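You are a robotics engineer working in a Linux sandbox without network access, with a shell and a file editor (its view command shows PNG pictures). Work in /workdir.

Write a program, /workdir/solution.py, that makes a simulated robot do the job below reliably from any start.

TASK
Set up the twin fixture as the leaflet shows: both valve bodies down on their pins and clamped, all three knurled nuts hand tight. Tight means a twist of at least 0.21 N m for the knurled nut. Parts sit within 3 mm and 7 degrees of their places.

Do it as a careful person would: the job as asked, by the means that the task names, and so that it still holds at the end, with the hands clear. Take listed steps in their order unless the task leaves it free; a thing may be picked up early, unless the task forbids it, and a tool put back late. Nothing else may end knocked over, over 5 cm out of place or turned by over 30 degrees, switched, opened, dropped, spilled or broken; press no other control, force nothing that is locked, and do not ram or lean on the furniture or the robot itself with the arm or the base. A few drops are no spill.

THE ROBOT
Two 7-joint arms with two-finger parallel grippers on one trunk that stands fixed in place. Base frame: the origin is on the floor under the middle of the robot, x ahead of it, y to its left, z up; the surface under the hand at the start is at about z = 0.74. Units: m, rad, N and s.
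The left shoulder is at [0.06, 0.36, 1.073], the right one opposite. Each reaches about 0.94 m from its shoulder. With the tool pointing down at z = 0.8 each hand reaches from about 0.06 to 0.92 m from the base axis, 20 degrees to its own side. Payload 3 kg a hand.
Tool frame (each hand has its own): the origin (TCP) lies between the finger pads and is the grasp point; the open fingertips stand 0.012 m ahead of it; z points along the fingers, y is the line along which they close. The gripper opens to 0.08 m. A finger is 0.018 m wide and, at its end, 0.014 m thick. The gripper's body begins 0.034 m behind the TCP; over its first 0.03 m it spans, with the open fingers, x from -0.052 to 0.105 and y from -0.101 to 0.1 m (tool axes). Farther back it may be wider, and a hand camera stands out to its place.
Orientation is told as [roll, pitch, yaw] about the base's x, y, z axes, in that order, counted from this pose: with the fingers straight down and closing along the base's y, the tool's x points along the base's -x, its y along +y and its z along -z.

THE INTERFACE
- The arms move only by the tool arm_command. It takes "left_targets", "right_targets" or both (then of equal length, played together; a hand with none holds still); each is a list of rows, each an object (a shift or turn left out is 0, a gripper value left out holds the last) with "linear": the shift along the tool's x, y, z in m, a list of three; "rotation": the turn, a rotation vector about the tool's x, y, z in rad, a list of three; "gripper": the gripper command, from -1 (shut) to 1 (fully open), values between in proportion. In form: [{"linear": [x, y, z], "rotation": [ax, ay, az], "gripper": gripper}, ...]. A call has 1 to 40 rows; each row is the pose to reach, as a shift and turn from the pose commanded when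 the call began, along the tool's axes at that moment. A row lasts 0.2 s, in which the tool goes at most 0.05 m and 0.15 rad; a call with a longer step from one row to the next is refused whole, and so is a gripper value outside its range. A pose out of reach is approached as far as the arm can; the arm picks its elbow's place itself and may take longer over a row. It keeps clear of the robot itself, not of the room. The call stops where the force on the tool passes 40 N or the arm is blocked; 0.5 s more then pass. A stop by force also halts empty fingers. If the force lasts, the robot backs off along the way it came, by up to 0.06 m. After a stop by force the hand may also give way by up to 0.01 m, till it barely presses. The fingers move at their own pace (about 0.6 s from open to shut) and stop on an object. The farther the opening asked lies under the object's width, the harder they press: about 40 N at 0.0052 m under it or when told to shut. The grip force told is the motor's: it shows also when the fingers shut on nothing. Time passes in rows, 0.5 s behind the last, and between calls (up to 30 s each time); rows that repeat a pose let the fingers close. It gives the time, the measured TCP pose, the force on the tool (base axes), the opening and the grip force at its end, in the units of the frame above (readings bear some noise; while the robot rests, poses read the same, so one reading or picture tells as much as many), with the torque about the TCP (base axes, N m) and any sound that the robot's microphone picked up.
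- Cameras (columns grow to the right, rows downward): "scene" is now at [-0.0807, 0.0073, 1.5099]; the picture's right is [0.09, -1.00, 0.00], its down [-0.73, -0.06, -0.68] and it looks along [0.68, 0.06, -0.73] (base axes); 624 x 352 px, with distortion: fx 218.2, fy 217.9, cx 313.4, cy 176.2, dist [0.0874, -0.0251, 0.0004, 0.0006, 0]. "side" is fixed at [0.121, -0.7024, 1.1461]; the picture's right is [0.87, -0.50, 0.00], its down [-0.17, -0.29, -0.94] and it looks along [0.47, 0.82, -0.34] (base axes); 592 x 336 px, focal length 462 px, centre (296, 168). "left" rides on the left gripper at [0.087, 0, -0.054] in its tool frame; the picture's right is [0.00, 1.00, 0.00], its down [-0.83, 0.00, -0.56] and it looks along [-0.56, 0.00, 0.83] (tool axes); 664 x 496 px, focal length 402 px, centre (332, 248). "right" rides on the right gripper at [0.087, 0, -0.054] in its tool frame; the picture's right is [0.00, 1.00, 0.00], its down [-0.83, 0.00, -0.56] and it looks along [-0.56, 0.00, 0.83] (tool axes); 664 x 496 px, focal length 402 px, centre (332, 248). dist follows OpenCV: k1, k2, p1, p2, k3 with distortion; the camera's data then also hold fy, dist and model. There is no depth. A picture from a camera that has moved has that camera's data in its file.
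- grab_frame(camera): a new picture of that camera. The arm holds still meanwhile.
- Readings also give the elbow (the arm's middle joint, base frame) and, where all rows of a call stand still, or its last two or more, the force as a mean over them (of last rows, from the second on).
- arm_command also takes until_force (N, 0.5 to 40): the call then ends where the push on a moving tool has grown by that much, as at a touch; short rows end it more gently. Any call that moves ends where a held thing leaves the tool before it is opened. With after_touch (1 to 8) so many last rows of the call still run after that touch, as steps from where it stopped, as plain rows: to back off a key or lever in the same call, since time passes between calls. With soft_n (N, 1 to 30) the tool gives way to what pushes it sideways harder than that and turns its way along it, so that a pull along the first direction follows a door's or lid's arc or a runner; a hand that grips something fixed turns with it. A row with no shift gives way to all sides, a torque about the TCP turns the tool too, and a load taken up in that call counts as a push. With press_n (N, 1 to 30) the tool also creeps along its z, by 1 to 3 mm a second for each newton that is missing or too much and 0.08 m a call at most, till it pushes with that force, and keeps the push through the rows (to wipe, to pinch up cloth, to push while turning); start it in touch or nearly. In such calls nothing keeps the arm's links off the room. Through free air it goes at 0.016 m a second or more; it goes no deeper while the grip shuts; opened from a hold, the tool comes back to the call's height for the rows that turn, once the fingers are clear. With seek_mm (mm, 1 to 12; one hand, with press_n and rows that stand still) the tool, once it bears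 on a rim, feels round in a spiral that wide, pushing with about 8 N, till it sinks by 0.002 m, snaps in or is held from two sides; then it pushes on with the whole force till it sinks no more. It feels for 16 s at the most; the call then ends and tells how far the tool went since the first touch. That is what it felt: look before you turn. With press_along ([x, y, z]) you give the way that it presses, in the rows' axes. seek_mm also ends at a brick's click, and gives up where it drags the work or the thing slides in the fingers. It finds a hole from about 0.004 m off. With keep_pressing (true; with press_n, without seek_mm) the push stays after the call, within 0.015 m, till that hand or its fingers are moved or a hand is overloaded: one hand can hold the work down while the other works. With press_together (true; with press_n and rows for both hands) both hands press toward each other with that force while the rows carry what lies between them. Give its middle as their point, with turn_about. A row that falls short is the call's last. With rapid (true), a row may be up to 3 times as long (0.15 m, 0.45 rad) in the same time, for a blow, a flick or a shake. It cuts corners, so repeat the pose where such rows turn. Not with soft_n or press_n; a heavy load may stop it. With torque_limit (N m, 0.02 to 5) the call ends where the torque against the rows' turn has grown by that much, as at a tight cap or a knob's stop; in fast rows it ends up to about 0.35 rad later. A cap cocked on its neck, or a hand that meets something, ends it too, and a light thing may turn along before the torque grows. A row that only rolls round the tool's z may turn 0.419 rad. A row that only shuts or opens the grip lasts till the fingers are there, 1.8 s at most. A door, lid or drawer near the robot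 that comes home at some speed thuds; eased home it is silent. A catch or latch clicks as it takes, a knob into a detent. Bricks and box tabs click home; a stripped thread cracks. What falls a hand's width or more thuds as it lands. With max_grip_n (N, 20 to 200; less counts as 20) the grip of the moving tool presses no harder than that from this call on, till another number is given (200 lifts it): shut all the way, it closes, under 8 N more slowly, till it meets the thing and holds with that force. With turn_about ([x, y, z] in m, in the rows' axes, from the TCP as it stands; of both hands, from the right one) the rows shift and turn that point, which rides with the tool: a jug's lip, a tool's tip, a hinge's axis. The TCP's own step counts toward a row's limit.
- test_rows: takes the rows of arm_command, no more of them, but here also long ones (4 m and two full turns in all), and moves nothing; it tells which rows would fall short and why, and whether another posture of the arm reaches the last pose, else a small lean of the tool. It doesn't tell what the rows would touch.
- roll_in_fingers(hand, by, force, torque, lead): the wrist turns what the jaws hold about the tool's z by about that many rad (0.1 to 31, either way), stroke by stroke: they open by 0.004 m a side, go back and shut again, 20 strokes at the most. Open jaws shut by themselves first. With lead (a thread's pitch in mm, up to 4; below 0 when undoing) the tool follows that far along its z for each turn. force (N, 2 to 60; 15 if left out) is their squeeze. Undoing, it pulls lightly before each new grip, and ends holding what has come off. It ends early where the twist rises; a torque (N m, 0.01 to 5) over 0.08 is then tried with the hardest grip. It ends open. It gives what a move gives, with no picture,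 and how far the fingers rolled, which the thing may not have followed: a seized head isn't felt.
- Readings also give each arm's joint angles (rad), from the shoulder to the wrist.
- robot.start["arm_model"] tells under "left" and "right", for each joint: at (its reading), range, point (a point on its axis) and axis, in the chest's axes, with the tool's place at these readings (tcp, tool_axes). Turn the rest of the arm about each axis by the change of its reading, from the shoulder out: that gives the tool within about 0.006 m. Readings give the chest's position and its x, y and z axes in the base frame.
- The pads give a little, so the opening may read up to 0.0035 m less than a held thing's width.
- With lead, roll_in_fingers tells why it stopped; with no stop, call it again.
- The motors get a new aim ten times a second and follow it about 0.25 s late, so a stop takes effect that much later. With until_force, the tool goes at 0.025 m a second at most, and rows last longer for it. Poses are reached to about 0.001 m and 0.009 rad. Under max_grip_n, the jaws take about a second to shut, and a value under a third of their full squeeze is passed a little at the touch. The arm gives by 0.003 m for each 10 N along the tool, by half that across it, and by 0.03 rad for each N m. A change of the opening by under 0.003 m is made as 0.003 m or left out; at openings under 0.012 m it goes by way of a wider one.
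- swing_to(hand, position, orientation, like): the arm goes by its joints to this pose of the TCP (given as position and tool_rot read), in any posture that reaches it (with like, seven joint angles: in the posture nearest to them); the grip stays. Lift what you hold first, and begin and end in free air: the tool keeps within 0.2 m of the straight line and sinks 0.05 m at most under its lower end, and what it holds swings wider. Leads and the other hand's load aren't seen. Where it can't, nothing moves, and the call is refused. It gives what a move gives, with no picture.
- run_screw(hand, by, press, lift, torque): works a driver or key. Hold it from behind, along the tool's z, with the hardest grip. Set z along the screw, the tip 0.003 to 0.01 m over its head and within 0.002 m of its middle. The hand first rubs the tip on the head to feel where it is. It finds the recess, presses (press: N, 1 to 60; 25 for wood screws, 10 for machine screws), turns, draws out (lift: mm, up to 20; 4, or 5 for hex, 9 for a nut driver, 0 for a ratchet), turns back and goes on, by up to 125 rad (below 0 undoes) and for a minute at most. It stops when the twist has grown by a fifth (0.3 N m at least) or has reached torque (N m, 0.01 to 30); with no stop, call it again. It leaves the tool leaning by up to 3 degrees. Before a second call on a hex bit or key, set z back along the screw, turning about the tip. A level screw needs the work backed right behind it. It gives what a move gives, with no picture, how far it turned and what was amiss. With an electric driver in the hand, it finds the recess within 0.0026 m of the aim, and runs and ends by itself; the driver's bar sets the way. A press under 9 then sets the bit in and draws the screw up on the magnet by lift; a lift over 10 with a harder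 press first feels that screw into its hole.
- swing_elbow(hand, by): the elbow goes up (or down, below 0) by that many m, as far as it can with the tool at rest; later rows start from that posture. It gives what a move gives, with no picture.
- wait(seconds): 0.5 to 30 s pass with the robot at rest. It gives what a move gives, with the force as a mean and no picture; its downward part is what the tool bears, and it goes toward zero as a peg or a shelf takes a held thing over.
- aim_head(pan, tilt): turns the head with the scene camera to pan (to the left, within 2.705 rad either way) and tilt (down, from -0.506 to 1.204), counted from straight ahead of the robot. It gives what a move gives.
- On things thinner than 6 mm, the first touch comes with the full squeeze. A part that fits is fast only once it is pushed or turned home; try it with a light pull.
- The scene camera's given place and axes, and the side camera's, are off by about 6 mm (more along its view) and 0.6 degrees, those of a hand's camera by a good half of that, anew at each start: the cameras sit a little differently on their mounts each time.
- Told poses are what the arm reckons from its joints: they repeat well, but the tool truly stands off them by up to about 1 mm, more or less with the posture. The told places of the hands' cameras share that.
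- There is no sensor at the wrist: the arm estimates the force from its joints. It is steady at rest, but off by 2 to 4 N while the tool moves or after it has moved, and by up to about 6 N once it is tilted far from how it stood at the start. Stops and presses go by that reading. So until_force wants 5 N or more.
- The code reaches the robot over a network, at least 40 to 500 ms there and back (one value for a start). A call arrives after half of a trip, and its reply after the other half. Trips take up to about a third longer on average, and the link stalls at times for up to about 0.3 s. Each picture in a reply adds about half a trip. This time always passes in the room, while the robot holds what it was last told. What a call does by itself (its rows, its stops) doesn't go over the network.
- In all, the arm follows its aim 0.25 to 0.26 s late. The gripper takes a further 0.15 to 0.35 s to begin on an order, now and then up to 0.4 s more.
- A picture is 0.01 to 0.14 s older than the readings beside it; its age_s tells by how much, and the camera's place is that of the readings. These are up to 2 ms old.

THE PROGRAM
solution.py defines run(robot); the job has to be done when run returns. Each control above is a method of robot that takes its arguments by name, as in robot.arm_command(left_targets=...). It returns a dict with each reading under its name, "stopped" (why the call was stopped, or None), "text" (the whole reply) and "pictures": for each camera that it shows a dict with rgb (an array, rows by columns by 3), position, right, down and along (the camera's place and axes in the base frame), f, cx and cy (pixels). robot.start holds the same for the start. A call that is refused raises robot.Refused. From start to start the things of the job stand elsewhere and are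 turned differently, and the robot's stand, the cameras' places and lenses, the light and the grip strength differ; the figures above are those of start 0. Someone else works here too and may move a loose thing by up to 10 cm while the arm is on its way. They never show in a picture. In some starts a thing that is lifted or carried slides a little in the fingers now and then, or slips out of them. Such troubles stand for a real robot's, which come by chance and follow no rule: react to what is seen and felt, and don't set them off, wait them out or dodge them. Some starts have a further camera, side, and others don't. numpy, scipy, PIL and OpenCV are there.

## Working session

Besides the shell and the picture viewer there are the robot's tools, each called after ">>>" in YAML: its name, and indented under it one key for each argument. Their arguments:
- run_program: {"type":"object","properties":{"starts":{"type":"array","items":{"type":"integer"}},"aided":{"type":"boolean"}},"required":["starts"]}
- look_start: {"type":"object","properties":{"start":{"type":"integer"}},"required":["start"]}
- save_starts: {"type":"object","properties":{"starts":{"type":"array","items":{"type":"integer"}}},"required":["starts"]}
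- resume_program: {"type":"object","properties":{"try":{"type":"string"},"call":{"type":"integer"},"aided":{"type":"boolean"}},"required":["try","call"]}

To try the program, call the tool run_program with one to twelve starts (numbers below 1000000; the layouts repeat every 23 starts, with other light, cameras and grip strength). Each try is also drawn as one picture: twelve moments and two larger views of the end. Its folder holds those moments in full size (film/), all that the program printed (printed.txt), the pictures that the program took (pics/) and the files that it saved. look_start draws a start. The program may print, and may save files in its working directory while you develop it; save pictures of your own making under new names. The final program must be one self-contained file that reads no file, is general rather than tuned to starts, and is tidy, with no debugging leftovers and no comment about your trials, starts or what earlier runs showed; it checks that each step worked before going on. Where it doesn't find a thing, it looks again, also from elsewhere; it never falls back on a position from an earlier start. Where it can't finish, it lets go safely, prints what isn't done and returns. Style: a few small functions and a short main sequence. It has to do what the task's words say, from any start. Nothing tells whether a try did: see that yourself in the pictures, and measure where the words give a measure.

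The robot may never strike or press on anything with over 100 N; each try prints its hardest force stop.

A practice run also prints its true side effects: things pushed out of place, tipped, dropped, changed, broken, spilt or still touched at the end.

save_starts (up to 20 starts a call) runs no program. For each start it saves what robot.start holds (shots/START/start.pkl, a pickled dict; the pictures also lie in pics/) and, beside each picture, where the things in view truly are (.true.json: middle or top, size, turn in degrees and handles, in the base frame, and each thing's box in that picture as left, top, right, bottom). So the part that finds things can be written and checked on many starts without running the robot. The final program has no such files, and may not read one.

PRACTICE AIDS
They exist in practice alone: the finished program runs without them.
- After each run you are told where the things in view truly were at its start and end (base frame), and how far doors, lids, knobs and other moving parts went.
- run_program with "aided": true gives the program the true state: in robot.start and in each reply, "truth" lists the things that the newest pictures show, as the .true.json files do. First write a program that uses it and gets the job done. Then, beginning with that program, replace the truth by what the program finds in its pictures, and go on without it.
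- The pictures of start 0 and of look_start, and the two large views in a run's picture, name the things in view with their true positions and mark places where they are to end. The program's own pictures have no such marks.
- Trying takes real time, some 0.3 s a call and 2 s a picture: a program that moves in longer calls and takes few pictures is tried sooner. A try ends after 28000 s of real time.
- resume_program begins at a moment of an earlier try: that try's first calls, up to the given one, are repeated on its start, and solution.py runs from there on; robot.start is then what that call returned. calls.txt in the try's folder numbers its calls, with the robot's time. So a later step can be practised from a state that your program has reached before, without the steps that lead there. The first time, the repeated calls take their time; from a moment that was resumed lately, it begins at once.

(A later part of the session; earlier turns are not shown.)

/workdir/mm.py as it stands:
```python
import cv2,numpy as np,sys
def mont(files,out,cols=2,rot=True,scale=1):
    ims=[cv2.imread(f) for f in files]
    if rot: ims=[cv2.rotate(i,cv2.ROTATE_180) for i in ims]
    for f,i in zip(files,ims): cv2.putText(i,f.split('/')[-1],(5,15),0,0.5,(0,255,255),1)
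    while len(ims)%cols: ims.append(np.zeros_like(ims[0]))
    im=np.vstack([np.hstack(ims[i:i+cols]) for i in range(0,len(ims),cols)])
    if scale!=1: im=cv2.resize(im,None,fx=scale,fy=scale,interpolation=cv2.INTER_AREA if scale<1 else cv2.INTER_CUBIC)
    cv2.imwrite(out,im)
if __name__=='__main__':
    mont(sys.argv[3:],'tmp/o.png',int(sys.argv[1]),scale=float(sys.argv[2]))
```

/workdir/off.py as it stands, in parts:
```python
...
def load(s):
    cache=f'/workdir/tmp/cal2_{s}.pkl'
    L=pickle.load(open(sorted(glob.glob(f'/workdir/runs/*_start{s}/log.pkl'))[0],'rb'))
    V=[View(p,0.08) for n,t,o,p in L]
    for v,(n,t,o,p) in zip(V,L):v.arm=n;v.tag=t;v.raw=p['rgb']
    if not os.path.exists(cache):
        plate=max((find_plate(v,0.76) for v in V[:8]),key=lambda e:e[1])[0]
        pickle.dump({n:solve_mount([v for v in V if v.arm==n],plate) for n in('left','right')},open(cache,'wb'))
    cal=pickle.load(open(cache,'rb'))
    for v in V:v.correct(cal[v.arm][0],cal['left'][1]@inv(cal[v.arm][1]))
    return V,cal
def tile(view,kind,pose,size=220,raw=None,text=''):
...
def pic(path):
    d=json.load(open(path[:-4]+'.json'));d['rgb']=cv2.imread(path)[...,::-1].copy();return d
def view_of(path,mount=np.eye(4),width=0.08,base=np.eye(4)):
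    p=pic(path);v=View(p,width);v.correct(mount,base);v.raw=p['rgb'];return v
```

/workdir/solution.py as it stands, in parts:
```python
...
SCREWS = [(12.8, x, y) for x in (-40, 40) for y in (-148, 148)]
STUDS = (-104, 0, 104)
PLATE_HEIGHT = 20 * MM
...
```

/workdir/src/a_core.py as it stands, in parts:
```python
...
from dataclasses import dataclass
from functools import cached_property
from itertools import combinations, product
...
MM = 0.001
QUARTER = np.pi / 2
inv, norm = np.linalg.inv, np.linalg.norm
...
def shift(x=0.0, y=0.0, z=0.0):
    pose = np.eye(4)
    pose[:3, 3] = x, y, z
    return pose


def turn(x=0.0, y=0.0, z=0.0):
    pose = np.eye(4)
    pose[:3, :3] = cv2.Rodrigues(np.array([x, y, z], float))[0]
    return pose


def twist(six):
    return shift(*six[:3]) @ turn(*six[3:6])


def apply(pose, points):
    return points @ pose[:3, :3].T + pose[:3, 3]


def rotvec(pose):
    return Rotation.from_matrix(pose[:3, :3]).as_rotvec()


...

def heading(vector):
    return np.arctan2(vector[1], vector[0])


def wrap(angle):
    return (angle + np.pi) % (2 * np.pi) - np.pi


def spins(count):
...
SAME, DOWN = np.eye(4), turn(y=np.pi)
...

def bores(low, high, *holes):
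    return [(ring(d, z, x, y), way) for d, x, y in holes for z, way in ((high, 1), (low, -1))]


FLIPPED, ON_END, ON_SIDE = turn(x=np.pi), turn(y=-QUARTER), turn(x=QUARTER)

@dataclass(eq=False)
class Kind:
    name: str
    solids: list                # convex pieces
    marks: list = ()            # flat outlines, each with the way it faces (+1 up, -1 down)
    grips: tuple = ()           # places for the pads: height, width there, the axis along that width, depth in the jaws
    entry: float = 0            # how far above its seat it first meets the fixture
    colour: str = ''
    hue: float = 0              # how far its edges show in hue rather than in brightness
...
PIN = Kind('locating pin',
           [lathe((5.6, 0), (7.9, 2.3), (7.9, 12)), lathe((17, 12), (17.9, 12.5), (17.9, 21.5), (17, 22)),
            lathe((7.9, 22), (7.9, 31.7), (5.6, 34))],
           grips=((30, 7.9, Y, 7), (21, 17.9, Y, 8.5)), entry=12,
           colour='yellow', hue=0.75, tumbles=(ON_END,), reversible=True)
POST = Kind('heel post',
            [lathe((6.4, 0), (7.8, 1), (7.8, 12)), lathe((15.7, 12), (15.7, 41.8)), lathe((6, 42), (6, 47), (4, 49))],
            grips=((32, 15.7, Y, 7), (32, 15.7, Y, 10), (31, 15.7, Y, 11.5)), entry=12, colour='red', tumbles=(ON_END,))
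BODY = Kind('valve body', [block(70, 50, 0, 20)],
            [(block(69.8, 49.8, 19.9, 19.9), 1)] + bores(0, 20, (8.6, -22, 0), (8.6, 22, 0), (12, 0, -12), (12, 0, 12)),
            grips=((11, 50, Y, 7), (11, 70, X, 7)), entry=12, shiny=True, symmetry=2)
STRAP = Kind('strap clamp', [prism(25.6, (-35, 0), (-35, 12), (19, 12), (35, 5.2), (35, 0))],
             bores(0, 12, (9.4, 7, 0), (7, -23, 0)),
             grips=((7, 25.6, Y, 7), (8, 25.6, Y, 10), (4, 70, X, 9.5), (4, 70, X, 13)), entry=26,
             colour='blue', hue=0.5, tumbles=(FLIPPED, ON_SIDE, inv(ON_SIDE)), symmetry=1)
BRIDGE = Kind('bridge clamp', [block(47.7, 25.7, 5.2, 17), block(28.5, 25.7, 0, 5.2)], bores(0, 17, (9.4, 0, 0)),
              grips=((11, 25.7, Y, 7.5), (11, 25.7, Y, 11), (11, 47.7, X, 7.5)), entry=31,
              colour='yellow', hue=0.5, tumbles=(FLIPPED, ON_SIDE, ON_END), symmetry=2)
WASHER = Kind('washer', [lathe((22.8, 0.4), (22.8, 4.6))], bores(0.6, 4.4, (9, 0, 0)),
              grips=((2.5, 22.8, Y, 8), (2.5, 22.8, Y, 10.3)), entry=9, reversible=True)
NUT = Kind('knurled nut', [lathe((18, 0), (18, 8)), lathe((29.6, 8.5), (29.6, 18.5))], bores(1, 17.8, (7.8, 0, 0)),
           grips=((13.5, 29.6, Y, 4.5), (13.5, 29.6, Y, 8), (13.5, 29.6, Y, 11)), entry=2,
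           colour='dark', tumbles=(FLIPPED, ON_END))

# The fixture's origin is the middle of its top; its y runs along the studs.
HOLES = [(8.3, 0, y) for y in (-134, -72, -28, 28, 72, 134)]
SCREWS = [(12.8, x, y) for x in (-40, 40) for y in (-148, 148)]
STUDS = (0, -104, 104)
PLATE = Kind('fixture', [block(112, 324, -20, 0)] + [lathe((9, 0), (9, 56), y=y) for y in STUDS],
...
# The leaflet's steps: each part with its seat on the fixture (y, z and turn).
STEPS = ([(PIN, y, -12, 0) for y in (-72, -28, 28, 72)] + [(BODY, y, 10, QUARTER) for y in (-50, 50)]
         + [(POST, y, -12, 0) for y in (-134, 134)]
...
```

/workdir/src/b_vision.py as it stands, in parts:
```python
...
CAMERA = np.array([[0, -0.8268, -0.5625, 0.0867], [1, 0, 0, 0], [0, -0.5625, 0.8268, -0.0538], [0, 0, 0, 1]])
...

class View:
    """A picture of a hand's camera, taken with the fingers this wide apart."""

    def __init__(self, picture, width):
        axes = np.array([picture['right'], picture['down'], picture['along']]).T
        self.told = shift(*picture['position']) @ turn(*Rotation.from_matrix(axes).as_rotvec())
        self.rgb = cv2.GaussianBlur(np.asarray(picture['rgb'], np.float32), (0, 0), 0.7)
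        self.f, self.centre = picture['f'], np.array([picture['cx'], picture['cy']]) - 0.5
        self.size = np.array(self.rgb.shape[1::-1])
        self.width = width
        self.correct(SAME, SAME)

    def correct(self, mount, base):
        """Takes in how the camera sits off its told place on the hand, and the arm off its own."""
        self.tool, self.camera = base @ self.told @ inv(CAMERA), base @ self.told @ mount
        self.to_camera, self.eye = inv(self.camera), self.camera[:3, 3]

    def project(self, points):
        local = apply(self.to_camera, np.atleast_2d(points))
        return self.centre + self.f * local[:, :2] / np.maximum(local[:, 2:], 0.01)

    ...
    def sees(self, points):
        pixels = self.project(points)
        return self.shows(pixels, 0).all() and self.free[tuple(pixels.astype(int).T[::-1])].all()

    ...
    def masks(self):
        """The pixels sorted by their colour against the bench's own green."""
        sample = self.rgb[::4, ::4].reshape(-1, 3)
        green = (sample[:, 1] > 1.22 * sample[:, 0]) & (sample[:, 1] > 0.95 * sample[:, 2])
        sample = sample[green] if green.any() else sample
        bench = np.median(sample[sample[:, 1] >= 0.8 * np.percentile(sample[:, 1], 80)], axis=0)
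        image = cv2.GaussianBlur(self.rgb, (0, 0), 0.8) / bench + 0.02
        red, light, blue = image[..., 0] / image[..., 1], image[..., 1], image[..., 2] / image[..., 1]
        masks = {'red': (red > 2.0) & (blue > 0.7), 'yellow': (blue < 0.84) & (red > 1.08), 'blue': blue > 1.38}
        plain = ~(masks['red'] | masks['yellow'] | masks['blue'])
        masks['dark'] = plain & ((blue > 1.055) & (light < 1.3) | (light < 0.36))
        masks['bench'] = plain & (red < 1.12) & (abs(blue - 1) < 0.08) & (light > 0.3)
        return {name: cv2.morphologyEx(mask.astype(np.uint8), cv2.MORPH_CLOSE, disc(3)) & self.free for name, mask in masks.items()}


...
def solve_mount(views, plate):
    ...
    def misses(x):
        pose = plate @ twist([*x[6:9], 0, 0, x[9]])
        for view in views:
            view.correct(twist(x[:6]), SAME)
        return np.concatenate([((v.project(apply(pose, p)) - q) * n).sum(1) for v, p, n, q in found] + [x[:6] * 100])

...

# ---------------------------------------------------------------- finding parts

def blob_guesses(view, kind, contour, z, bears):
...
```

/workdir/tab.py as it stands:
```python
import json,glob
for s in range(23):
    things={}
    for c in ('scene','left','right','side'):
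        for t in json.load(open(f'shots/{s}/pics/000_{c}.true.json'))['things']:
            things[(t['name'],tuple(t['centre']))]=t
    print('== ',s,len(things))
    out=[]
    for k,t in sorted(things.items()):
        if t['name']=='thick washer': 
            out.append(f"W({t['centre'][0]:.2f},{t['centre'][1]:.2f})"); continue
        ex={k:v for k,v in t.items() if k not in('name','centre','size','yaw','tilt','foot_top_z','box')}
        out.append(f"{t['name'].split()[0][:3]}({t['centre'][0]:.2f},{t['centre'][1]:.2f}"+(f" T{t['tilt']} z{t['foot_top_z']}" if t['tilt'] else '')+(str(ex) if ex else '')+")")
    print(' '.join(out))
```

```bash
cd /workdir; python3 tab.py 2>/dev/null | head -60; cat survey_collect.py | head -70; grep -h -A3 "fall short" -r runs/*/printed.txt runs/*/texts.txt | head -30
```

```text
==  0 16
bri(0.83,-0.23) hee(0.55,0.28) hee(0.70,0.26) knu(0.48,-0.24) knu(0.54,0.09) loc(0.43,-0.02) loc(0.45,0.43) loc(0.49,0.13) loc(0.57,0.57) str(0.50,-0.10) str(0.90,-0.16) W(0.69,-0.20) W(0.71,-0.26) W(0.73,-0.31) val(0.49,0.20) val(0.52,0.42)
==  1 16
bri(0.83,-0.30) hee(0.63,0.23) hee(0.84,-0.10) knu(0.55,-0.04) knu(0.59,-0.10) loc(0.50,0.02) loc(0.65,0.31) loc(0.72,0.47) loc(0.83,0.36) str(0.55,0.05) str(0.63,-0.39) W(0.74,-0.28) W(0.75,-0.34) W(0.75,-0.40) val(0.56,0.23) val(0.56,0.37)
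==  2 16
bri(0.49,-0.27) hee(0.47,0.38) hee(0.54,0.42) knu(0.42,-0.12) knu(0.51,-0.43) loc(0.50,0.01) loc(0.50,0.08 T90 z[0.738, 0.759]) loc(0.75,0.28) loc(0.77,0.21) str(0.42,-0.56) str(0.62,-0.51) W(0.65,-0.30) W(0.66,-0.35) W(0.67,-0.41) val(0.43,-0.03) val(0.43,0.14)
==  3 16
bri(0.51,-0.14) hee(0.45,0.23) hee(0.54,0.62) knu(0.44,-0.27) knu(0.73,-0.27) loc(0.43,0.29) loc(0.43,0.40) loc(0.51,0.28 T90 z[0.736, 0.761]) loc(0.77,0.50) str(0.43,0.00) str(0.54,-0.04) W(0.72,-0.17) W(0.75,-0.12) W(0.78,-0.07) val(0.43,0.15) val(0.45,0.66)
==  4 16
bri(0.45,-0.42) hee(0.49,0.08) hee(0.52,0.46) knu(0.55,-0.33) knu(0.67,-0.17) loc(0.53,0.28) loc(0.72,0.11 T90 z[0.736, 0.761]) loc(0.74,0.14) loc(0.76,0.04) str(0.60,-0.26) str(0.80,-0.42) W(0.78,-0.32) W(0.79,-0.26) W(0.81,-0.20) val(0.46,0.42) val(0.51,0.21)
==  5 16
bri(0.53,0.04) hee(0.47,0.26) hee(0.48,0.08) knu(0.52,-0.10) knu(0.82,-0.39) loc(0.44,0.30) loc(0.49,0.03) loc(0.57,0.40) loc(0.85,0.40) str(0.54,-0.30) str(0.55,-0.43) W(0.78,-0.20) W(0.81,-0.25) W(0.83,-0.30) val(0.49,0.52) val(0.76,0.53)
==  6 16
bri(0.52,-0.14) hee(0.45,0.44) hee(0.54,0.36 T90 z[0.737, 0.759]) knu(0.56,-0.26) knu(0.66,-0.24) loc(0.44,0.11) loc(0.55,-0.02 T90 z[0.736, 0.761]) loc(0.74,0.33) loc(0.79,0.21) str(0.46,-0.07) str(0.50,-0.35) W(0.74,-0.41) W(0.76,-0.35) W(0.78,-0.29) val(0.49,0.25) val(0.75,0.03)
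==  7 16
bri(0.60,-0.37) hee(0.78,0.18) hee(0.78,0.50) knu(0.51,-0.01) knu(0.55,-0.22) loc(0.52,0.51) loc(0.54,0.16 T90 z[0.736, 0.761]) loc(0.56,0.44) loc(0.77,0.30) str(0.55,-0.09) str(0.68,-0.19) W(0.76,0.01) W(0.76,-0.04) W(0.76,-0.10) val(0.49,0.34) val(0.57,0.64)
==  8 16
bri(0.53,-0.16) hee(0.71,-0.00) hee(0.73,0.13) knu(0.49,0.12) knu(0.55,-0.28) loc(0.41,0.07) loc(0.46,-0.06) loc(0.59,0.52) loc(0.72,0.22) str(0.43,-0.28) str(0.54,-0.42) W(0.63,-0.28) W(0.66,-0.24) W(0.70,-0.19) val(0.46,0.25) val(0.51,0.41)
==  9 16
bri(0.85,-0.41) hee(0.48,0.25) hee(0.52,0.16) knu(0.57,-0.27) knu(0.78,0.07) loc(0.60,0.20) loc(0.77,0.48) loc(0.82,0.30) loc(0.85,0.38) str(0.52,-0.37) str(0.56,0.09) W(0.76,-0.17) W(0.79,-0.22) W(0.82,-0.28) val(0.54,0.46) val(0.79,0.20)
==  10 16
bri(0.44,-0.39) hee(0.36,0.02) hee(0.38,0.49) knu(0.39,-0.10) knu(0.66,-0.01) loc(0.45,0.14 T90 z[0.738, 0.759]) loc(0.51,0.49) loc(0.60,0.50) loc(0.71,0.31) str(0.50,-0.27) str(0.68,-0.42) W(0.61,-0.34) W(0.63,-0.29) W(0.65,-0.23) val(0.40,0.19) val(0.41,0.32)
==  11 16
bri(0.50,0.13) hee(0.80,0.44) hee(0.80,0.22) knu(0.60,-0.32) knu(0.75,-0.24) loc(0.55,0.44) loc(0.64,0.34 T90 z[0.738, 0.759]) loc(0.71,0.30) loc(0.79,0.01) str(0.53,-0.08) str(0.59,-0.17) W(0.82,-0.27) W(0.83,-0.21) W(0.84,-0.15) val(0.57,0.20) val(0.79,0.14)
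==  12 16
bri(0.35,-0.09) hee(0.65,0.01) hee(0.68,0.33) knu(0.42,-0.03) knu(0.43,0.03) loc(0.47,0.17) loc(0.65,0.17) loc(0.72,0.34) loc(0.76,0.47) str(0.36,-0.22) str(0.49,-0.20) W(0.64,-0.34) W(0.65,-0.28) W(0.66,-0.22) val(0.36,0.22) val(0.36,0.40)
==  13 16
bri(0.70,-0.14) hee(0.46,0.18) hee(0.56,0.23) knu(0.72,-0.23) knu(0.85,-0.39) loc(0.43,0.21) loc(0.66,0.21 T90 z[0.738, 0.759]) loc(0.69,0.08) loc(0.71,0.25) str(0.43,-0.02) str(0.48,-0.21) W(0.63,-0.32) W(0.64,-0.38) W(0.65,-0.43) val(0.45,0.08) val(0.48,0.34)
==  14 16
bri(0.61,-0.08) hee(0.77,0.53) hee(0.89,0.58) knu(0.54,-0.07) knu(0.75,-0.23) loc(0.50,0.39) loc(0.76,0.17) loc(0.76,0.34) loc(0.77,0.59) str(0.48,0.11) str(0.81,-0.19) W(0.67,-0.19) W(0.67,-0.13) W(0.67,-0.07) val(0.45,0.54) val(0.52,0.26)
==  15 16
bri(0.67,-0.48) hee(0.45,0.53) hee(0.54,0.23) knu(0.50,-0.17) knu(0.74,-0.30) loc(0.41,0.14) loc(0.41,0.09) loc(0.68,0.50) loc(0.71,0.20) str(0.42,-0.02) str(0.48,0.07) W(0.66,-0.19) W(0.69,-0.14) W(0.72,-0.09) val(0.48,0.36) val(0.76,0.35)
==  16 16
bri(0.58,-0.11) hee(0.56,0.17) hee(0.83,0.39) knu(0.80,-0.52) knu(0.85,-0.11) loc(0.60,0.04) loc(0.64,0.11) loc(0.70,0.23) loc(0.95,0.30) str(0.61,-0.34) str(0.68,-0.30) W(0.82,-0.40) W(0.83,-0.34) W(0.84,-0.28) val(0.59,-0.02) val(0.63,0.38)
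==  17 16
bri(0.57,-0.39) hee(0.59,0.07) hee(0.61,-0.06) knu(0.55,-0.10) knu(0.63,-0.35) loc(0.61,0.44) loc(0.83,0.02) loc(0.86,0.13) loc(0.88,0.37) str(0.61,-0.20) str(0.71,-0.54) W(0.75,-0.43) W(0.79,-0.38) W(0.82,-0.33) val(0.60,0.30) val(0.63,0.15)
==  18 16
bri(0.45,-0.23) hee(0.77,0.43) hee(0.86,0.24) knu(0.57,-0.21) knu(0.76,-0.12) loc(0.47,0.17) loc(0.60,0.44) loc(0.74,0.34) loc(0.76,0.10) str(0.44,-0.37) str(0.55,-0.33) W(0.65,-0.26) W(0.67,-0.32) W(0.69,-0.38) val(0.47,0.09) val(0.75,-0.03)
==  19 16
bri(0.52,0.05) hee(0.67,0.59) hee(0.82,0.35) knu(0.58,0.04) knu(0.63,-0.17) loc(0.47,0.42) loc(0.59,0.45) loc(0.63,0.49) loc(0.78,0.05) str(0.53,-0.26) str(0.78,-0.08) W(0.79,-0.18) W(0.80,-0.24) W(0.81,-0.30) val(0.53,0.15) val(0.58,0.25)
==  20 16
bri(0.75,-0.03) hee(0.46,0.28) hee(0.53,0.12) knu(0.50,-0.39) knu(0.63,-0.30) loc(0.59,0.34) loc(0.63,0.44) loc(0.75,0.19) loc(0.76,0.06) str(0.49,-0.31) str(0.52,-0.04) W(0.79,-0.36) W(0.80,-0.30) W(0.82,-0.24) val(0.46,0.03) val(0.47,0.21)
==  21 16
bri(0.79,-0.53) hee(0.57,0.41) hee(0.70,0.17) knu(0.59,-0.18) knu(0.76,-0.27) loc(0.58,-0.08) loc(0.61,0.14) loc(0.83,-0.11) loc(0.87,0.09) str(0.61,-0.25) str(0.64,-0.38) W(0.84,-0.24) W(0.84,-0.30) W(0.85,-0.36) val(0.58,0.01) val(0.62,0.32)
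==  22 16
bri(0.41,-0.29) hee(0.47,0.00) hee(0.53,0.10) knu(0.59,-0.21) knu(0.71,-0.09) loc(0.48,0.37) loc(0.51,0.22) loc(0.53,0.17) loc(0.82,0.26) str(0.53,-0.44) str(0.70,-0.46) W(0.66,-0.37) W(0.66,-0.31) W(0.66,-0.25) val(0.47,0.08) val(0.47,0.29)
import numpy as np, cv2, pickle
from scipy.spatial.transform import Rotation as Rot
R0=np.diag([-1.,1,-1])
def rot_of(rpy): return Rot.from_euler('xyz',rpy).as_matrix()@R0
class Arm:
    def __init__(s,robot,name):
        s.r=robot;s.n=name;s.last=robot.start
        s.p=np.array(robot.start[name+'_position']);s.R=rot_of(robot.start[name+'_tool_rot'])
    def go(s,p,R=None,grip=None,step=0.045,hold=0,**kw):
        p=np.array(p,float);R=s.R if R is None else R
        d=s.R.T@(p-s.p); rv=Rot.from_matrix(s.R.T@R).as_rotvec()
        n=int(max(1,np.ceil(np.linalg.norm(d)/step),np.ceil(np.linalg.norm(rv)/0.14)))
        rows=[{'linear':list(d*(i+1)/n),'rotation':list(rv*(i+1)/n)} for i in range(n)]
        rows+= [dict(rows[-1]) for _ in range(hold)]
        if grip is not None:
            for r in rows:r['gripper']=grip
        o=s.r.arm_command(**{s.n+'_targets':rows},**kw)
        s.last=o
        if o['stopped']:
            s.p=np.array(o[s.n+'_position']);s.R=rot_of(o[s.n+'_tool_rot'])
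        else: s.p=p;s.R=R
        return o
import pickle,numpy as np,cv2
from scipy.optimize import least_squares
from scipy.spatial.transform import Rotation as Rot
def cam(pic,e=np.zeros(6)):
    C=np.array([pic['right'],pic['down'],pic['along']]).T
    u,_,vt=np.linalg.svd(C);C=u@vt
    return np.array(pic['position'])+C@e[:3], C@Rot.from_rotvec(e[3:6]).as_matrix()
def proj(pic,X,e=np.zeros(6)):
    p,C=cam(pic,e);q=(np.atleast_2d(X)-p)@C
    f=pic['f']*(1+(e[6] if len(e)>6 else 0))
    return q[:,:2]/q[:,2:]*f+[pic['cx']-.5,pic['cy']-.5]
def onz(pic,uv,z,e=np.zeros(6)):
    p,C=cam(pic,e);uv=np.atleast_2d(uv)
    d=np.c_[(uv-[pic['cx']-.5,pic['cy']-.5])/pic['f'],np.ones(len(uv))]@C.T
    return p+d*((z-p[2])/d[:,2:])
def spots(rgb):
    g=rgb.astype(np.float32).mean(2)
    bg=cv2.morphologyEx(g,cv2.MORPH_CLOSE,cv2.getStructuringElement(cv2.MORPH_ELLIPSE,(31,31)))
    m=(g<0.62*bg).astype(np.uint8);out=[]
    for c in cv2.findContours(m,cv2.RETR_EXTERNAL,cv2.CHAIN_APPROX_NONE)[0]:
        if len(c)<10:continue
        (x,y),(a,b),t=cv2.fitEllipse(c);A=cv2.contourArea(c)
        if A>0.9*np.pi*a*b/4 and max(a,b)<40 and min(a,b)>3:out.append((x,y,a+1,b+1))
    return np.array(out)
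ys=np.array([-.134,-.072,-.028,.028,.072,.134])
M=np.array([[0,y] for y in ys]+[[a,b] for a in(-.04,.04) for b in (-.148,.148)])
def find_plate(pic):
    s=spots(pic['rgb']);P=onz(pic,s[:,:2],0.76)[:,:2];best=(0,None)
    for i in range(len(P)):
      for j in range(len(P)):
        d=P[j]-P[i];l=np.linalg.norm(d)
        if d[1]<=0.8*l:continue
        for a in range(6):
          for b in range(a+1,6):
            if abs(ys[b]-ys[a]-l)<0.005:
                u=d/l;R=np.array([[u[1],u[0]],[-u[0],u[1]]]);c=(P[i]+P[j])/2-u*(ys[a]+ys[b])/2
                n=(np.linalg.norm((M@R.T+c)[:,None]-P,axis=2).min(1)<0.004).sum()
                if n>best[0]:best=(n,c,np.degrees(np.arctan2(-u[0],u[1])))
    return best
SH={'left':np.array([.06,.36,1.073]),'right':np.array([.06,-.36,1.073])}
def stretch(n,p,R):
    z=R[:,2];v=SH[n]-(p-0.207*z);a=v@z
    return np.hypot(a,np.linalg.norm(v-a*z)-0.088)
def rows(A,p,R,n):
    d=A.R.T@(p-A.p); rv=Rot.from_matrix(A.R.T@R).as_rotvec()
    return [{'linear':list(d*min(1,(i+1)/n)),'rotation':list(rv*min(1,(i+1)/n))} for i in range(n+1)]
def both(robot,L,Rr,pl,pr,R):
    n=int(max(np.ceil(max(np.linalg.norm(pl-L.p),np.linalg.norm(pr-Rr.p))/0.045),3))
#10 test_rows left hand would fall short: row 1 (row 1: the arm is stretched; short by 0.752 m and 0.0 rad; no clear posture reaches the last pose from here)
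{'stopped': None, 'text': 'left hand would fall short: row 1 (row 1: the arm is stretched; short by 0.752 m and 0.0 rad; no clear posture reaches the last pose from here)', 'left hand would fall short': 'row 1 (row 1: the arm is stretched; short by 0.752 m and 0.0 rad; no clear posture reaches the last pose from here)', 'pictures': {}}
#11 arm_command {'left_targets': 16} t 16.4 [434.4 -21.7 836.2] F [-0.7, 0.6, 0.9] w 0.0324 0.0 
locating pin refit [ 0.53 -0.69  0.    0.    0.   -1.67] 0.76
#13 arm_command {'left_targets': 2} t 17.5 [434.7 -22.2 806.9] F [-0.4, -0.4, 0.3] w 0.0324 0.0 
--
left hand would fall short: row 1 (row 1: the arm is stretched; short by 0.752 m and 0.0 rad; no clear posture reaches the last pose from here)
#11 arm_command {'left_targets': 16}
clock: 16.4
left_position: [0.4344, -0.0217, 0.8362]
```

```bash
cd /workdir; grep -v '^#' runs/008_start0/printed.txt | cut -c1-200; grep -v '^#' runs/009_start0/printed.txt | cut -c1-260; python3 - <<'E'
from off import *
import re
txt=open('runs/008_start0/texts.txt').read().split('\n#')
pics=sorted(glob.glob('runs/008_start0/pics/*_left.png'))
i=0;last=None
for t in txt:
    if 'left_position' in t:
        last=[np.array(eval(re.search(k+r': (\[.*\])',t).group(1))) for k in('left_position','left_tool_rot')]
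    if "grab_frame {'camera': 'left'}" in t and i<16:
        i+=1
        v=view_of(pics[i]);r=shift(*last[0])@turn(*Rotation.from_euler('xyz',last[1]).as_rotvec())@DOWN
        d=inv(r)@v.tool;print(pics[i][-14:],d[:3,3]*1e3,rotvec(d)*1e3)
E
```

```text
left mount [0.0025877086974076635, 0.004085106078987172, -0.0005869953861116501, 0.0021801095312542007, 0.010263330325272244, -0.0013278586347016494] plate [[0.9999857569269669, -0.005337222423787399,
{'stopped': None, 'text': 'left hand would fall short: row 1 (row 1: the arm is stretched; short by 0.752 m and 0.0 rad; no clear posture reaches the last pose from here)', 'left hand would fall short
locating pin refit [ 0.53 -0.69  0.    0.    0.   -1.67] 0.76
  in hand [-0.39 -0.11  0.51 -0.24  0.45  0.02] 0.9210526315789473
  plate [-0.53  0.37  0.24  0.    0.    0.01] 0.593103448275862
  ended [ 0.    0.49 -0.05]
  placed [-0.38  0.47 -0.61  0.33 -0.11  0.02] 0.821917808219178
locating pin refit [0.79 0.42 0.   0.   0.   2.7 ] 0.7866666666666666
  in hand [-0.46  0.43  0.05  0.41  0.06  0.03] 0.7012987012987013
  plate [-0.09  0.35  0.09  0.    0.    0.01] 0.23493975903614459
  ended [-0.13  0.14  0.2 ]
  placed [-0.11  0.48 -0.02  0.45 -0.1   0.04] 0.7532467532467533
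locating pin refit [ 0.16 -0.28  0.    0.    0.   -1.24] 0.7534246575342466
  in hand [-0.87 -0.02  0.84 -0.21  0.83  0.02] 0.9466666666666667
  plate [-0.21  0.51  0.12  0.    0.    0.01] 0.5517241379310345
  ended [-0.16  0.24 -0.44]
  placed [ 0.22  0.32 -0.15  0.31  0.09  0.  ] 0.7972972972972973
locating pin refit [ 0.42  0.21  0.    0.    0.   -1.75] 0.7333333333333333
  in hand [-0.8   0.05  0.76  0.08  0.38  0.01] 0.7272727272727273
  plate [ 0.23 -0.08  0.28  0.    0.    0.  ] 0.5753968253968254
  ended [ 0.34 -0.2  -0.29]
  placed [ 0.4   0.6  -0.35  0.6  -0.2   0.  ] 0.7333333333333333
valve body refit [0.87 0.84 0.   0.   0.   0.6 ] 0.9587301587301588
  in hand [-0.02 -0.01 -0.74 -0.27  0.1   0.12] 0.9192200557103064
  plate [-0.04 -0.56 -0.11  0.    0.    0.07] 0.0967741935483871
  ended [0.18 0.45 0.53]
  placed [ 0.9   0.37 -1.9   0.   -1.06 -0.05] 0.9111111111111111
valve body refit [0.08 0.8  0.   0.   0.   0.35] 1.0
  in hand [ 0.27 -0.05 -0.62 -0.1  -0.21 -0.31] 0.8105849582172702
  plate [ 0.29  0.67 -0.09  0.    0.    0.  ] 0.10909090909090909
  ended [ 0.26 -0.4   0.36]
  placed [ 1.69  0.13 -1.79  0.06 -1.11  0.15] 0.9272151898734177
heel post refit [ 0.84 -0.41  0.    0.    0.    0.68] 0.9797979797979798
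  in hand [-0.67  0.04  0.03  0.03  0.1   0.04] 0.8113207547169812
  plate [-0.62 -0.25  0.14  0.    0.   -0.06] 0.5869565217391305
  ended [ 1.22 -0.06 11.6 ]
  placed [-1.16  0.35  0.21 -0.35 -0.03  0.05] 0.85
heel post refit [ 0.35 -0.52  0.    0.    0.    0.34] 0.9292929292929293
  in hand [ 0.13 -0.57 -0.34 -0.91 -0.05  0.1 ] 0.9047619047619048
  plate [ 0.79  0.08  0.18  0.    0.   -0.02] 0.6915422885572139
  ended [ 0.81 -0.01  0.43]
  placed [ 0.54  0.44  0.35 -0.26 -0.11  0.06] 0.92
Traceback (most recent call last):
  File "solution.py", line 590, in run
    robot.loud = False; calib(R, np.array([0.637, 0.094, 0.76])); robot.loud = True
                        ~~~~~^^^^^^^^^^^^^^^^^^^^^^^^^^^^^^^^^^^
  File "solution.py", line 541, in calib
    h.mount, h.plate = solve_mount(V, max((find_plate(v, 0.76) for v in V), key=lambda e: e[1])[0])
                       ~~~~~~~~~~~^^^^^^^^^^^^^^^^^^^^^^^^^^^^^^^^^^^^^^^^^^^^^^^^^^^^^^^^^^^^^^^^^
  File "solution.py", line 318, in solve_mount
    raise Failed('the fixture shows in too few pictures to calibrate on')
<run_path>.Failed: the fixture shows in too few pictures to calibrate on
bridge clamp refit [-0.55  0.71  0.    0.    0.   -0.18] 1.0
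  in hand [-0.03 -0.32 -0.81 -0.35  0.22  0.11] 0.8690476190476191
  plate [-0.15  1.94  0.05  0.    0.   -0.08] 0.2517985611510791
  ended [0.22 0.42 4.77]
  placed [-0.53 -0.37  2.35  0.11 -0.59  0.15] 0.6577540106951871
strap clamp refit [ 0.48 -0.91  0.    0.    0.   -0.04] 0.9074074074074074
tool x [-0. -1. -0.]
  in hand [-0.48 -0.26 -0.02 -0.47  0.07 -0.02] 0.7877358490566038
  plate [-0.66 -0.32  0.12  0.    0.   -0.07] 0.547945205479452
  ended [ 0.16 -0.08  0.08]
  placed [-0.66 -0.3   0.06  0.09  0.45 -0.35] 0.875
washer refit [ 1.71 -0.36  0.    0.    0.    1.63] 0.3951612903225806
  in hand [-1.62 -0.62  0.19  0.12 -0.89  0.02] 0.9568345323741008
  plate [-0.57  1.55 -0.1   0.    0.   -0.03] 0.20714285714285716
  ended [-0.43  1.22  5.34]
  placed [-0.95  1.95  0.66 -0.18  0.17  0.02] 0.7338709677419355
knurled nut refit [-1.31 -0.25  0.    0.    0.   -2.9 ] 0.64375
  in hand [-0.66 -0.26 -0.18 -0.15  1.14 -0.03] 0.8037974683544303
  plate [-0.52  1.76 -0.07  0.    0.   -0.03] 0.22602739726027396
  ended [-0.67 -0.19 -0.48]
{'stopped': None, 'clock': 341.0, 'right_position': [0.6399, 0.0998, 0.8278], 'right_tool_rot': [0.001, -0.004, -1.232], 'right_force': [-0.2, 0.2, -0.4], 'right_mean force': [-0.17, 0.28, -0.36], 'right_wrist_torque': [0.08, -0.01, 0.05], 'right_width': 0.045
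{'stopped': 'the twist at the wrist rose to the torque asked for', 'clock': 380.0, 'right_position': [0.6399, 0.0992, 0.8267], 'right_tool_rot': [-0.003, 0.0, 1.358], 'right_force': [0.8, 0.0, -1.7], 'right_mean force': [0.72, 0.13, -1.67], 'right_wrist_torque
{'stopped': 'the twist at the wrist rose to the torque asked for', 'clock': 393.0, 'right_position': [0.6398, 0.0993, 0.8267], 'right_tool_rot': [0.0, 0.0, 1.167], 'right_force': [-0.5, -0.6, -1.1], 'right_mean force': [-0.55, -0.52, -1.11], 'right_wrist_torqu
s/003_left.png [-0.33 -0.14  0.24] [ 0.53 -0.99  0.27]
s/006_left.png [-0.16 -0.42 -0.04] [-0.54  1.05 -0.52]
s/008_left.png [-0.37 -0.2   0.12] [ 0.6  -0.45 -0.18]
s/011_left.png [-0.29  0.18 -0.02] [-0.1  -0.05 -1.48]
s/014_left.png [-0.94 -0.56  0.06] [-0.09 -1.27 -0.51]
s/022_left.png [-0.32  0.67 -0.11] [ 0.81  0.38 -0.59]
s/025_left.png [-0.33  0.47 -0.05] [ 0.28 -0.62  0.49]
s/029_left.png [-0.14  0.41  0.44] [ 0.07 -0.72  0.15]
s/032_left.png [-0.48 -0.19  0.3 ] [-0.19 -0.44 -0.64]
s/039_left.png [-0.37  0.3   0.24] [ 0.52  0.48 -0.78]
s/043_left.png [-0.4   0.37  0.01] [-0.09  0.08 -0.38]
s/047_left.png [-0.48  0.37  0.03] [ 0.66  0.32 -0.88]
s/049_left.png [-0.63 -0.09  0.17] [ 0.57  0.17 -0.7 ]
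s/057_left.png [-0.17  0.07 -0.02] [-0.62  0.65 -1.04]
s/061_left.png [-0.72  0.42  0.07] [-0.22 -0.33 -0.21]
s/065_left.png [-0.38  0.36 -0.04] [-0.46  0.41 -0.3 ]
```

```bash
cd /workdir; grep -h "stopped in row" runs/00[89]*/texts.txt | sort | uniq | head -5; grep -h -B1 -A12 "roll_in_fingers" runs/009_start0/texts.txt | cut -c1-400 | head -40;  grep -h -i "rolled\|stroke" runs/009_start0/texts.txt; python3 - <<'E'
from off import *
for s in range(0,23,3):
    S=pickle.load(open(f'shots/{s}/start.pkl','rb'))
    for n in('left','right'):
        v=View(S['pictures'][n],.08);r=shift(*S[n+'_position'])@turn(*Rotation.from_euler('xyz',S[n+'_tool_rot']).as_rotvec())@DOWN
        d=inv(r)@v.tool;print(s,n,d[:3,3]*1e3,rotvec(d)*1e3)
E
grep '^#' runs/008_start0/printed.txt | sed -n 1,30p | cut -c1-200
```

```text
stopped in row 10 (left hand): the force on the tool changed by as much as was asked; the commanded pose now lies on the row's line, as far along as the tool got
stopped in row 11 (left hand): the force on the tool changed by as much as was asked; the commanded pose now lies on the row's line, as far along as the tool got
stopped in row 11 (right hand): the force on the tool changed by as much as was asked; the commanded pose now lies on the row's line, as far along as the tool got
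stopped in row 18 (right hand): the force on the tool changed by as much as was asked; the commanded pose now lies on the row's line, as far along as the tool got
stopped in row 4 (right hand): the force on the tool changed by as much as was asked; the commanded pose now lies on the row's line, as far along as the tool got
taken
#56 roll_in_fingers {'hand': 'right', 'by': 31, 'torque': 0.3, 'lead': 1.25}
clock: 341.0
left_position: [0.3992, 0.4198, 1.0799]
left_tool_rot: [-0.002, 0.0, 0.005]
left_force: [0.6, 0.0, 0.0]
left_mean force: [0.64, 0.03, -0.03]
left_wrist_torque: [0.22, 0.17, 0.02]
left_width: 0.0278
left_finger_force: 0.0
left_joint angles: [-0.496, -0.681, 0.288, 2.655, 0.199, 1.154, -0.344]
left_elbow: [-0.05, 0.2741, 1.368]
right_position: [0.6399, 0.0998, 0.8278]
right_tool_rot: [0.001, -0.004, -1.232]
--
taken
#58 roll_in_fingers {'hand': 'right', 'by': 31, 'torque': 0.3, 'lead': 1.25}
clock: 380.0
left_position: [0.3992, 0.4198, 1.0799]
left_tool_rot: [-0.002, 0.0, 0.005]
left_force: [0.2, 0.1, -0.1]
left_mean force: [0.3, 0.19, -0.11]
left_wrist_torque: [0.29, 0.1, 0.14]
left_width: 0.0278
left_finger_force: 0.0
left_joint angles: [-0.494, -0.681, 0.288, 2.655, 0.199, 1.154, -0.344]
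left_elbow: [-0.05, 0.2741, 1.368]
right_position: [0.6399, 0.0992, 0.8267]
right_tool_rot: [-0.003, 0.0, 1.358]
--
taken
#60 roll_in_fingers {'hand': 'right', 'by': 31, 'torque': 0.3, 'lead': 1.25}
clock: 393.0
left_position: [0.3992, 0.4198, 1.0799]
left_tool_rot: [-0.002, 0.0, 0.005]
left_force: [0.6, 0.2, -0.1]
left_mean force: [0.45, 0.14, -0.11]
left_wrist_torque: [0.33, 0.13, 0.09]
left_width: 0.0278
left_finger_force: 0.0
fingers rolled: 18.5
strokes: 7
fingers rolled: 3.211
strokes: 4
fingers rolled: 0.035
strokes: 2
0 left [-0.42 -0.42  0.17] [ 0.38 -0.36  0.  ]
0 right [ 0.64 -0.26  0.06] [0.67 0.72 0.31]
3 left [0.47 0.21 0.34] [ 1.84  1.34 -2.06]
3 right [-0.62  0.76 -0.07] [ 2.4   1.52 -1.07]
6 left [-0.3  -0.62 -0.1 ] [ 1.2  -0.   -0.51]
6 right [ 0.53  0.21 -0.31] [ 1.29 -1.22  0.28]
9 left [0.68 0.53 0.17] [-1.22  1.7  -1.86]
9 right [-0.66  0.78 -0.44] [-0.6   0.72 -1.66]
12 left [-0.73 -0.15  0.24] [ 0.15 -0.64 -1.77]
12 right [ 0.84 -0.29 -0.2 ] [ 0.61 -1.14 -1.62]
15 left [0.35 0.28 0.18] [0.35 0.89 0.04]
15 right [-0.75  0.54 -0.13] [ 1.29  0.86 -0.1 ]
18 left [0.24 0.38 0.17] [-0.44  0.78  0.46]
18 right [-0.56  0.54 -0.23] [-0.01  0.78  0.41]
21 left [0.35 0.19 0.35] [-0.73 -0.86  0.59]
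21 right [-0.3   0.72 -0.44] [-0.65 -0.2   0.17]
#1 arm_command {'right_targets': 8} t 2.2 [ 399.3 -419.9 1079.7] F [0.7, 0.8, -1.0] w 0.0799 0.1 
#10 test_rows left hand would fall short: row 1 (row 1: the arm is stretched; short by 0.752 m and 0.0 rad; no clear posture reaches the last pose from here)
#11 arm_command {'left_targets': 16} t 16.4 [434.4 -21.7 836.2] F [-0.7, 0.6, 0.9] w 0.0324 0.0 
#13 arm_command {'left_targets': 2} t 17.5 [434.7 -22.2 806.9] F [-0.4, -0.4, 0.3] w 0.0324 0.0 
#14 arm_command {'left_targets': 7, 'until_force': 8} t 19.5 [434.9 -22.  776.9] F [-1.6, 0.6, -0.2] w 0.0324 0.2 
#15 arm_command {'left_targets': 1, 'max_grip_n': 40} t 20.9 [434.9 -22.  777. ] F [-1.6, 0.5, 0.0] w 0.0067 40.3 
#16 arm_command {'left_targets': 4} t 22.3 [434.8 -22.4 816.7] F [-0.4, 0.6, -1.2] w 0.0067 40.0 
#17 arm_command {'left_targets': 19} t 26.8 [639.8  27.9 813.2] F [-0.2, 0.5, -0.1] w 0.0067 39.5 
#19 arm_command {'left_targets': 2} t 27.9 [641.2  28.  799.6] F [-0.6, 0.7, 1.1] w 0.0067 40.2 
#20 arm_command {'left_targets': 10, 'until_force': 8} t 30.7 [640.6  28.5 785. ] F [-0.4, 1.0, 1.5] w 0.0067 40.8 stopped in row 10 (left hand): the force on the tool changed by as much as was asked;
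#22 arm_command {'left_targets': 1} t 32.0 [640.7  28.5 784.9] F [-0.2, 0.9, 1.5] w 0.0197 0.0 
#23 arm_command {'left_targets': 5} t 33.6 [640.6  27.7 845.9] F [-0.7, 0.1, -0.7] w 0.0197 0.0 
#25 arm_command {'left_targets': 18} t 38.0 [447.1 425.8 837.7] F [-0.9, 1.3, -0.1] w 0.0317 0.0 
#27 arm_command {'left_targets': 2} t 39.2 [449.2 426.8 806.8] F [-1.2, 0.1, 0.4] w 0.0317 0.0 
#28 arm_command {'left_targets': 7, 'until_force': 8} t 41.1 [449.3 426.2 777.6] F [-1.0, 0.1, 1.6] w 0.0317 0.0 
#29 arm_command {'left_targets': 1, 'max_grip_n': 40} t 42.6 [449.3 426.2 777.6] F [-1.0, 0.0, 1.7] w 0.007 39.8 
#30 arm_command {'left_targets': 4} t 44.0 [449.8 426.2 817.8] F [-1.4, 0.6, -1.5] w 0.007 40.3 
#31 arm_command {'left_targets': 19} t 48.4 [638.9  70.9 811.6] F [-0.7, 0.5, 0.0] w 0.007 39.8 
#33 arm_command {'left_targets': 2} t 49.6 [640.8  72.3 800.1] F [-1.1, 0.2, 0.3] w 0.007 39.9 
#34 arm_command {'left_targets': 10, 'until_force': 8} t 52.1 [640.6  72.2 785.6] F [-2.3, 1.5, 7.0] w 0.007 40.0 
#36 arm_command {'left_targets': 1} t 53.9 [640.5  72.3 785.6] F [-0.5, 0.5, 1.1] w 0.0199 0.1 
#37 arm_command {'left_targets': 4} t 55.3 [640.8  72.1 841.3] F [-1.0, -0.6, -0.6] w 0.0199 0.0 
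#39 arm_command {'left_targets': 18} t 59.7 [489.2 129.5 837.8] F [-1.2, 0.2, 0.9] w 0.0319 0.0 
#41 arm_command {'left_targets': 2} t 60.9 [490.  129.1 808. ] F [-0.3, 0.8, 0.6] w 0.0319 0.1 
#42 arm_command {'left_targets': 8, 'until_force': 8} t 63.1 [490.3 129.3 776.8] F [0.3, 1.0, 0.2] w 0.0319 0.1 
#43 arm_command {'left_targets': 1, 'max_grip_n': 40} t 64.5 [490.2 129.2 776.8] F [0.5, 0.8, -0.4] w 0.0067 40.3 
#44 arm_command {'left_targets': 4} t 65.9 [490.3 128.9 817. ] F [-0.8, 0.3, -1.8] w 0.0067 40.3 
#45 arm_command {'left_targets': 19} t 70.3 [640.2 127.9 811.5] F [-2.2, 0.5, -1.2] w 0.0067 39.8 
#47 arm_command {'left_targets': 2} t 71.5 [640.1 127.4 799.5] F [-0.5, -0.4, -0.5] w 0.0067 39.5 
#48 arm_command {'left_targets': 10, 'until_force': 8} t 74.2 [640.5 128.1 784.7] F [-2.0, 0.5, 0.9] w 0.0067 39.4 stopped in row 10 (left hand): the force on the tool changed by as much as was asked;
```

```bash
cd /workdir; python3 - <<'E'
import re
a=open('src/a_core.py').read()
a=a.replace("from functools import cached_property","from functools import cache, cached_property")
a=a.replace("grips=((30, 7.9, Y, 7), (21, 17.9, Y, 8.5))","grips=((30, 7.9, Y, 7), (32, 7.9, Y, 7), (21, 17.9, Y, 8.5))")
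a=a.replace("[(BODY, y, 10, QUARTER) for y in (-50, 50)]","[(BODY, y, 10, QUARTER) for y in (-50.6, 50.6)]")
a=a.replace("STUDS = (0, -104, 104)","STUDS = (-104, 0, 104)")
a=a.replace("""           colour='dark', tumbles=(FLIPPED, ON_END))
""","""           colour='dark', tumbles=(FLIPPED, ON_END))
KINDS = (PIN, BODY, POST, BRIDGE, STRAP, WASHER, NUT)
""")
a=a.replace("""def heading(vector):
    return np.arctan2(vector[1], vector[0])
""","""def heading(vector):
    return np.arctan2(vector[..., 1], vector[..., 0])


def apart(pose, other):
    \"\"\"How far two poses are apart; a turn counts by what it does about 0.1 m from its axis.\"\"\"
    return norm((pose - other) * [0.07, 0.07, 0.07, 1], axis=(-2, -1))
""")
a=a.replace("""def bores(""","""def lattice(*axes):
    return MM * np.array(list(product(*axes)))


def bores(""")
open('src/a_core.py','w').write(a)
b=open('src/b_vision.py').read()
b=b.replace("""        self.correct(SAME, SAME)

    def correct(self, mount, base):
        \"\"\"Takes in how the camera sits off its told place on the hand, and the arm off its own.\"\"\"
        self.tool, self.camera = base @ self.told @ inv(CAMERA), base @ self.told @ mount
        self.to_camera, self.eye = inv(self.camera), self.camera[:3, 3]
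""","""        self.correct(calibration)

    def correct(self, calibration):
        self.tool, self.camera = calibration.base @ self.told @ inv(CAMERA), calibration.base @ self.told @ calibration.mount
        self.to_camera, self.eye, self.bench_colour = inv(self.camera), self.camera[:3, 3], calibration.bench_colour
""")
b=b.replace("""class View:""","""@dataclass
class Calibration:
    mount: np.ndarray           # how the camera sits off its told place on the hand
    base: np.ndarray            # how the arm's reckoning is off the other arm's
    bench_colour: np.ndarray = None


class View:""")
b=b.replace("def __init__(self, picture, width):","def __init__(self, picture, width, calibration):")
b=b.replace("""        sample = self.rgb[::4, ::4].reshape(-1, 3)
        green = (sample[:, 1] > 1.22 * sample[:, 0]) & (sample[:, 1] > 0.95 * sample[:, 2])
        sample = sample[green] if green.any() else sample
        bench = np.median(sample[sample[:, 1] >= 0.8 * np.percentile(sample[:, 1], 80)], axis=0)
        image = cv2.GaussianBlur(self.rgb, (0, 0), 0.8) / bench + 0.02
""","""        image = cv2.GaussianBlur(self.rgb, (0, 0), 0.8) / self.bench_colour + 0.02
""")
b=b.replace("view.correct(twist(x[:6]), SAME)","view.correct(Calibration(twist(x[:6]), SAME))")
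b=b.replace("""# ---------------------------------------------------------------- finding parts
""","""def bench_colour(views, fixture):
    points = apply(fixture, lattice(range(-220, 120, 20), range(-500, 500, 20), [-20]))
    points = points[abs(apply(inv(fixture), points)[:, :2] / [0.09, 0.2]).max(1) > 1]
    return np.median([view.rgb[tuple(view.project(point)[0, ::-1].astype(int))]
                      for view in views for point in points if view.sees(point)], axis=0)


# ---------------------------------------------------------------- finding parts
""")
open('src/b_vision.py','w').write(b)
o=open('off.py').read()
o=o.replace("V=[View(p,0.08) for","V=[View(p,0.08,Calibration(SAME,SAME)) for")
o=o.replace("    for v in V:v.correct(cal[v.arm][0],cal['left'][1]@inv(cal[v.arm][1]))\n","""    for n in('left','right'):
        c=Calibration(cal[n][0],cal['left'][1]@inv(cal[n][1]));W=[v for v in V if v.arm==n]
        for v in W:v.correct(c)
        c.bench_colour=bench_colour(W,cal['left'][1])
        for v in W:v.correct(c)
""")
o=o.replace("def view_of(path,mount=np.eye(4),width=0.08,base=np.eye(4)):\n    p=pic(path);v=View(p,width);v.correct(mount,base);","def view_of(path,cal=Calibration(SAME,SAME),width=0.08):\n    p=pic(path);v=View(p,width,cal);")
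open('off.py','w').write(o)
E
mv src/d_arm.py tmp/d_arm_old.py; python3 t7.py a 2 3 4 6 & python3 t7.py b 12 14 16 17; wait; python3 mm.py 1 1 tmp/a.png tmp/b.png
```

```text
2 17 11.7
   extra knurled nut [ 888.05 -421.01  749.27] 0.83 1.0
3 17 12.7
   locating pin [0.771, 0.496, 0.757] ['1.5mm 0.50']
   thick washer [0.783, -0.073, 0.763] ['3.9mm 0.30']
   thick washer [0.751, -0.124, 0.763] ['4.0mm 0.30']
   extra knurled nut [ 384.26 -114.32  747.81] 0.87 1.0
4 17 13.9
   thick washer [0.808, -0.2, 0.763] ['4.5mm 0.30']
   thick washer [0.794, -0.258, 0.763] ['4.0mm 0.30']
   thick washer [0.779, -0.316, 0.763] ['4.5mm 0.30']
   extra knurled nut [457.49 -69.25 749.44] 0.51 1.0
6 17 14.4
   locating pin [0.79, 0.208, 0.757] ['3.7mm 0.77']
   thick washer [0.775, -0.29, 0.763] ['7.4mm 0.30']
   thick washer [0.759, -0.347, 0.763] ['5.8mm 0.30']
   thick washer [0.742, -0.405, 0.763] ['4.3mm 0.30']
   extra knurled nut [ 428.62 -252.77  749.46] 0.83 1.0
12 17 14.0
   thick washer [0.662, -0.223, 0.763] ['5.0mm 0.30']
   thick washer [0.651, -0.281, 0.763] ['4.2mm 0.30']
   thick washer [0.639, -0.34, 0.763] ['3.7mm 0.30']
   extra knurled nut [ 503.69 -339.05  749.42] 0.75 1.0
14 17 12.3
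   extra knurled nut [465.93  27.55 749.1 ] 0.5 1.0
16 17 13.7
   thick washer [0.836, -0.278, 0.763] ['5.0mm 0.30']
   thick washer [0.829, -0.337, 0.763] ['5.9mm 0.30']
   thick washer [0.823, -0.397, 0.763] ['5.5mm 0.30']
   extra knurled nut [ 657.25 -425.4   748.56] 0.93 1.0
17 17 14.0
   thick washer [0.822, -0.329, 0.763] ['5.3mm 0.30']
   thick washer [0.788, -0.378, 0.763] ['4.0mm 0.30']
   extra knurled nut [ 827.74 -101.57  749.  ] 0.73 1.0
```

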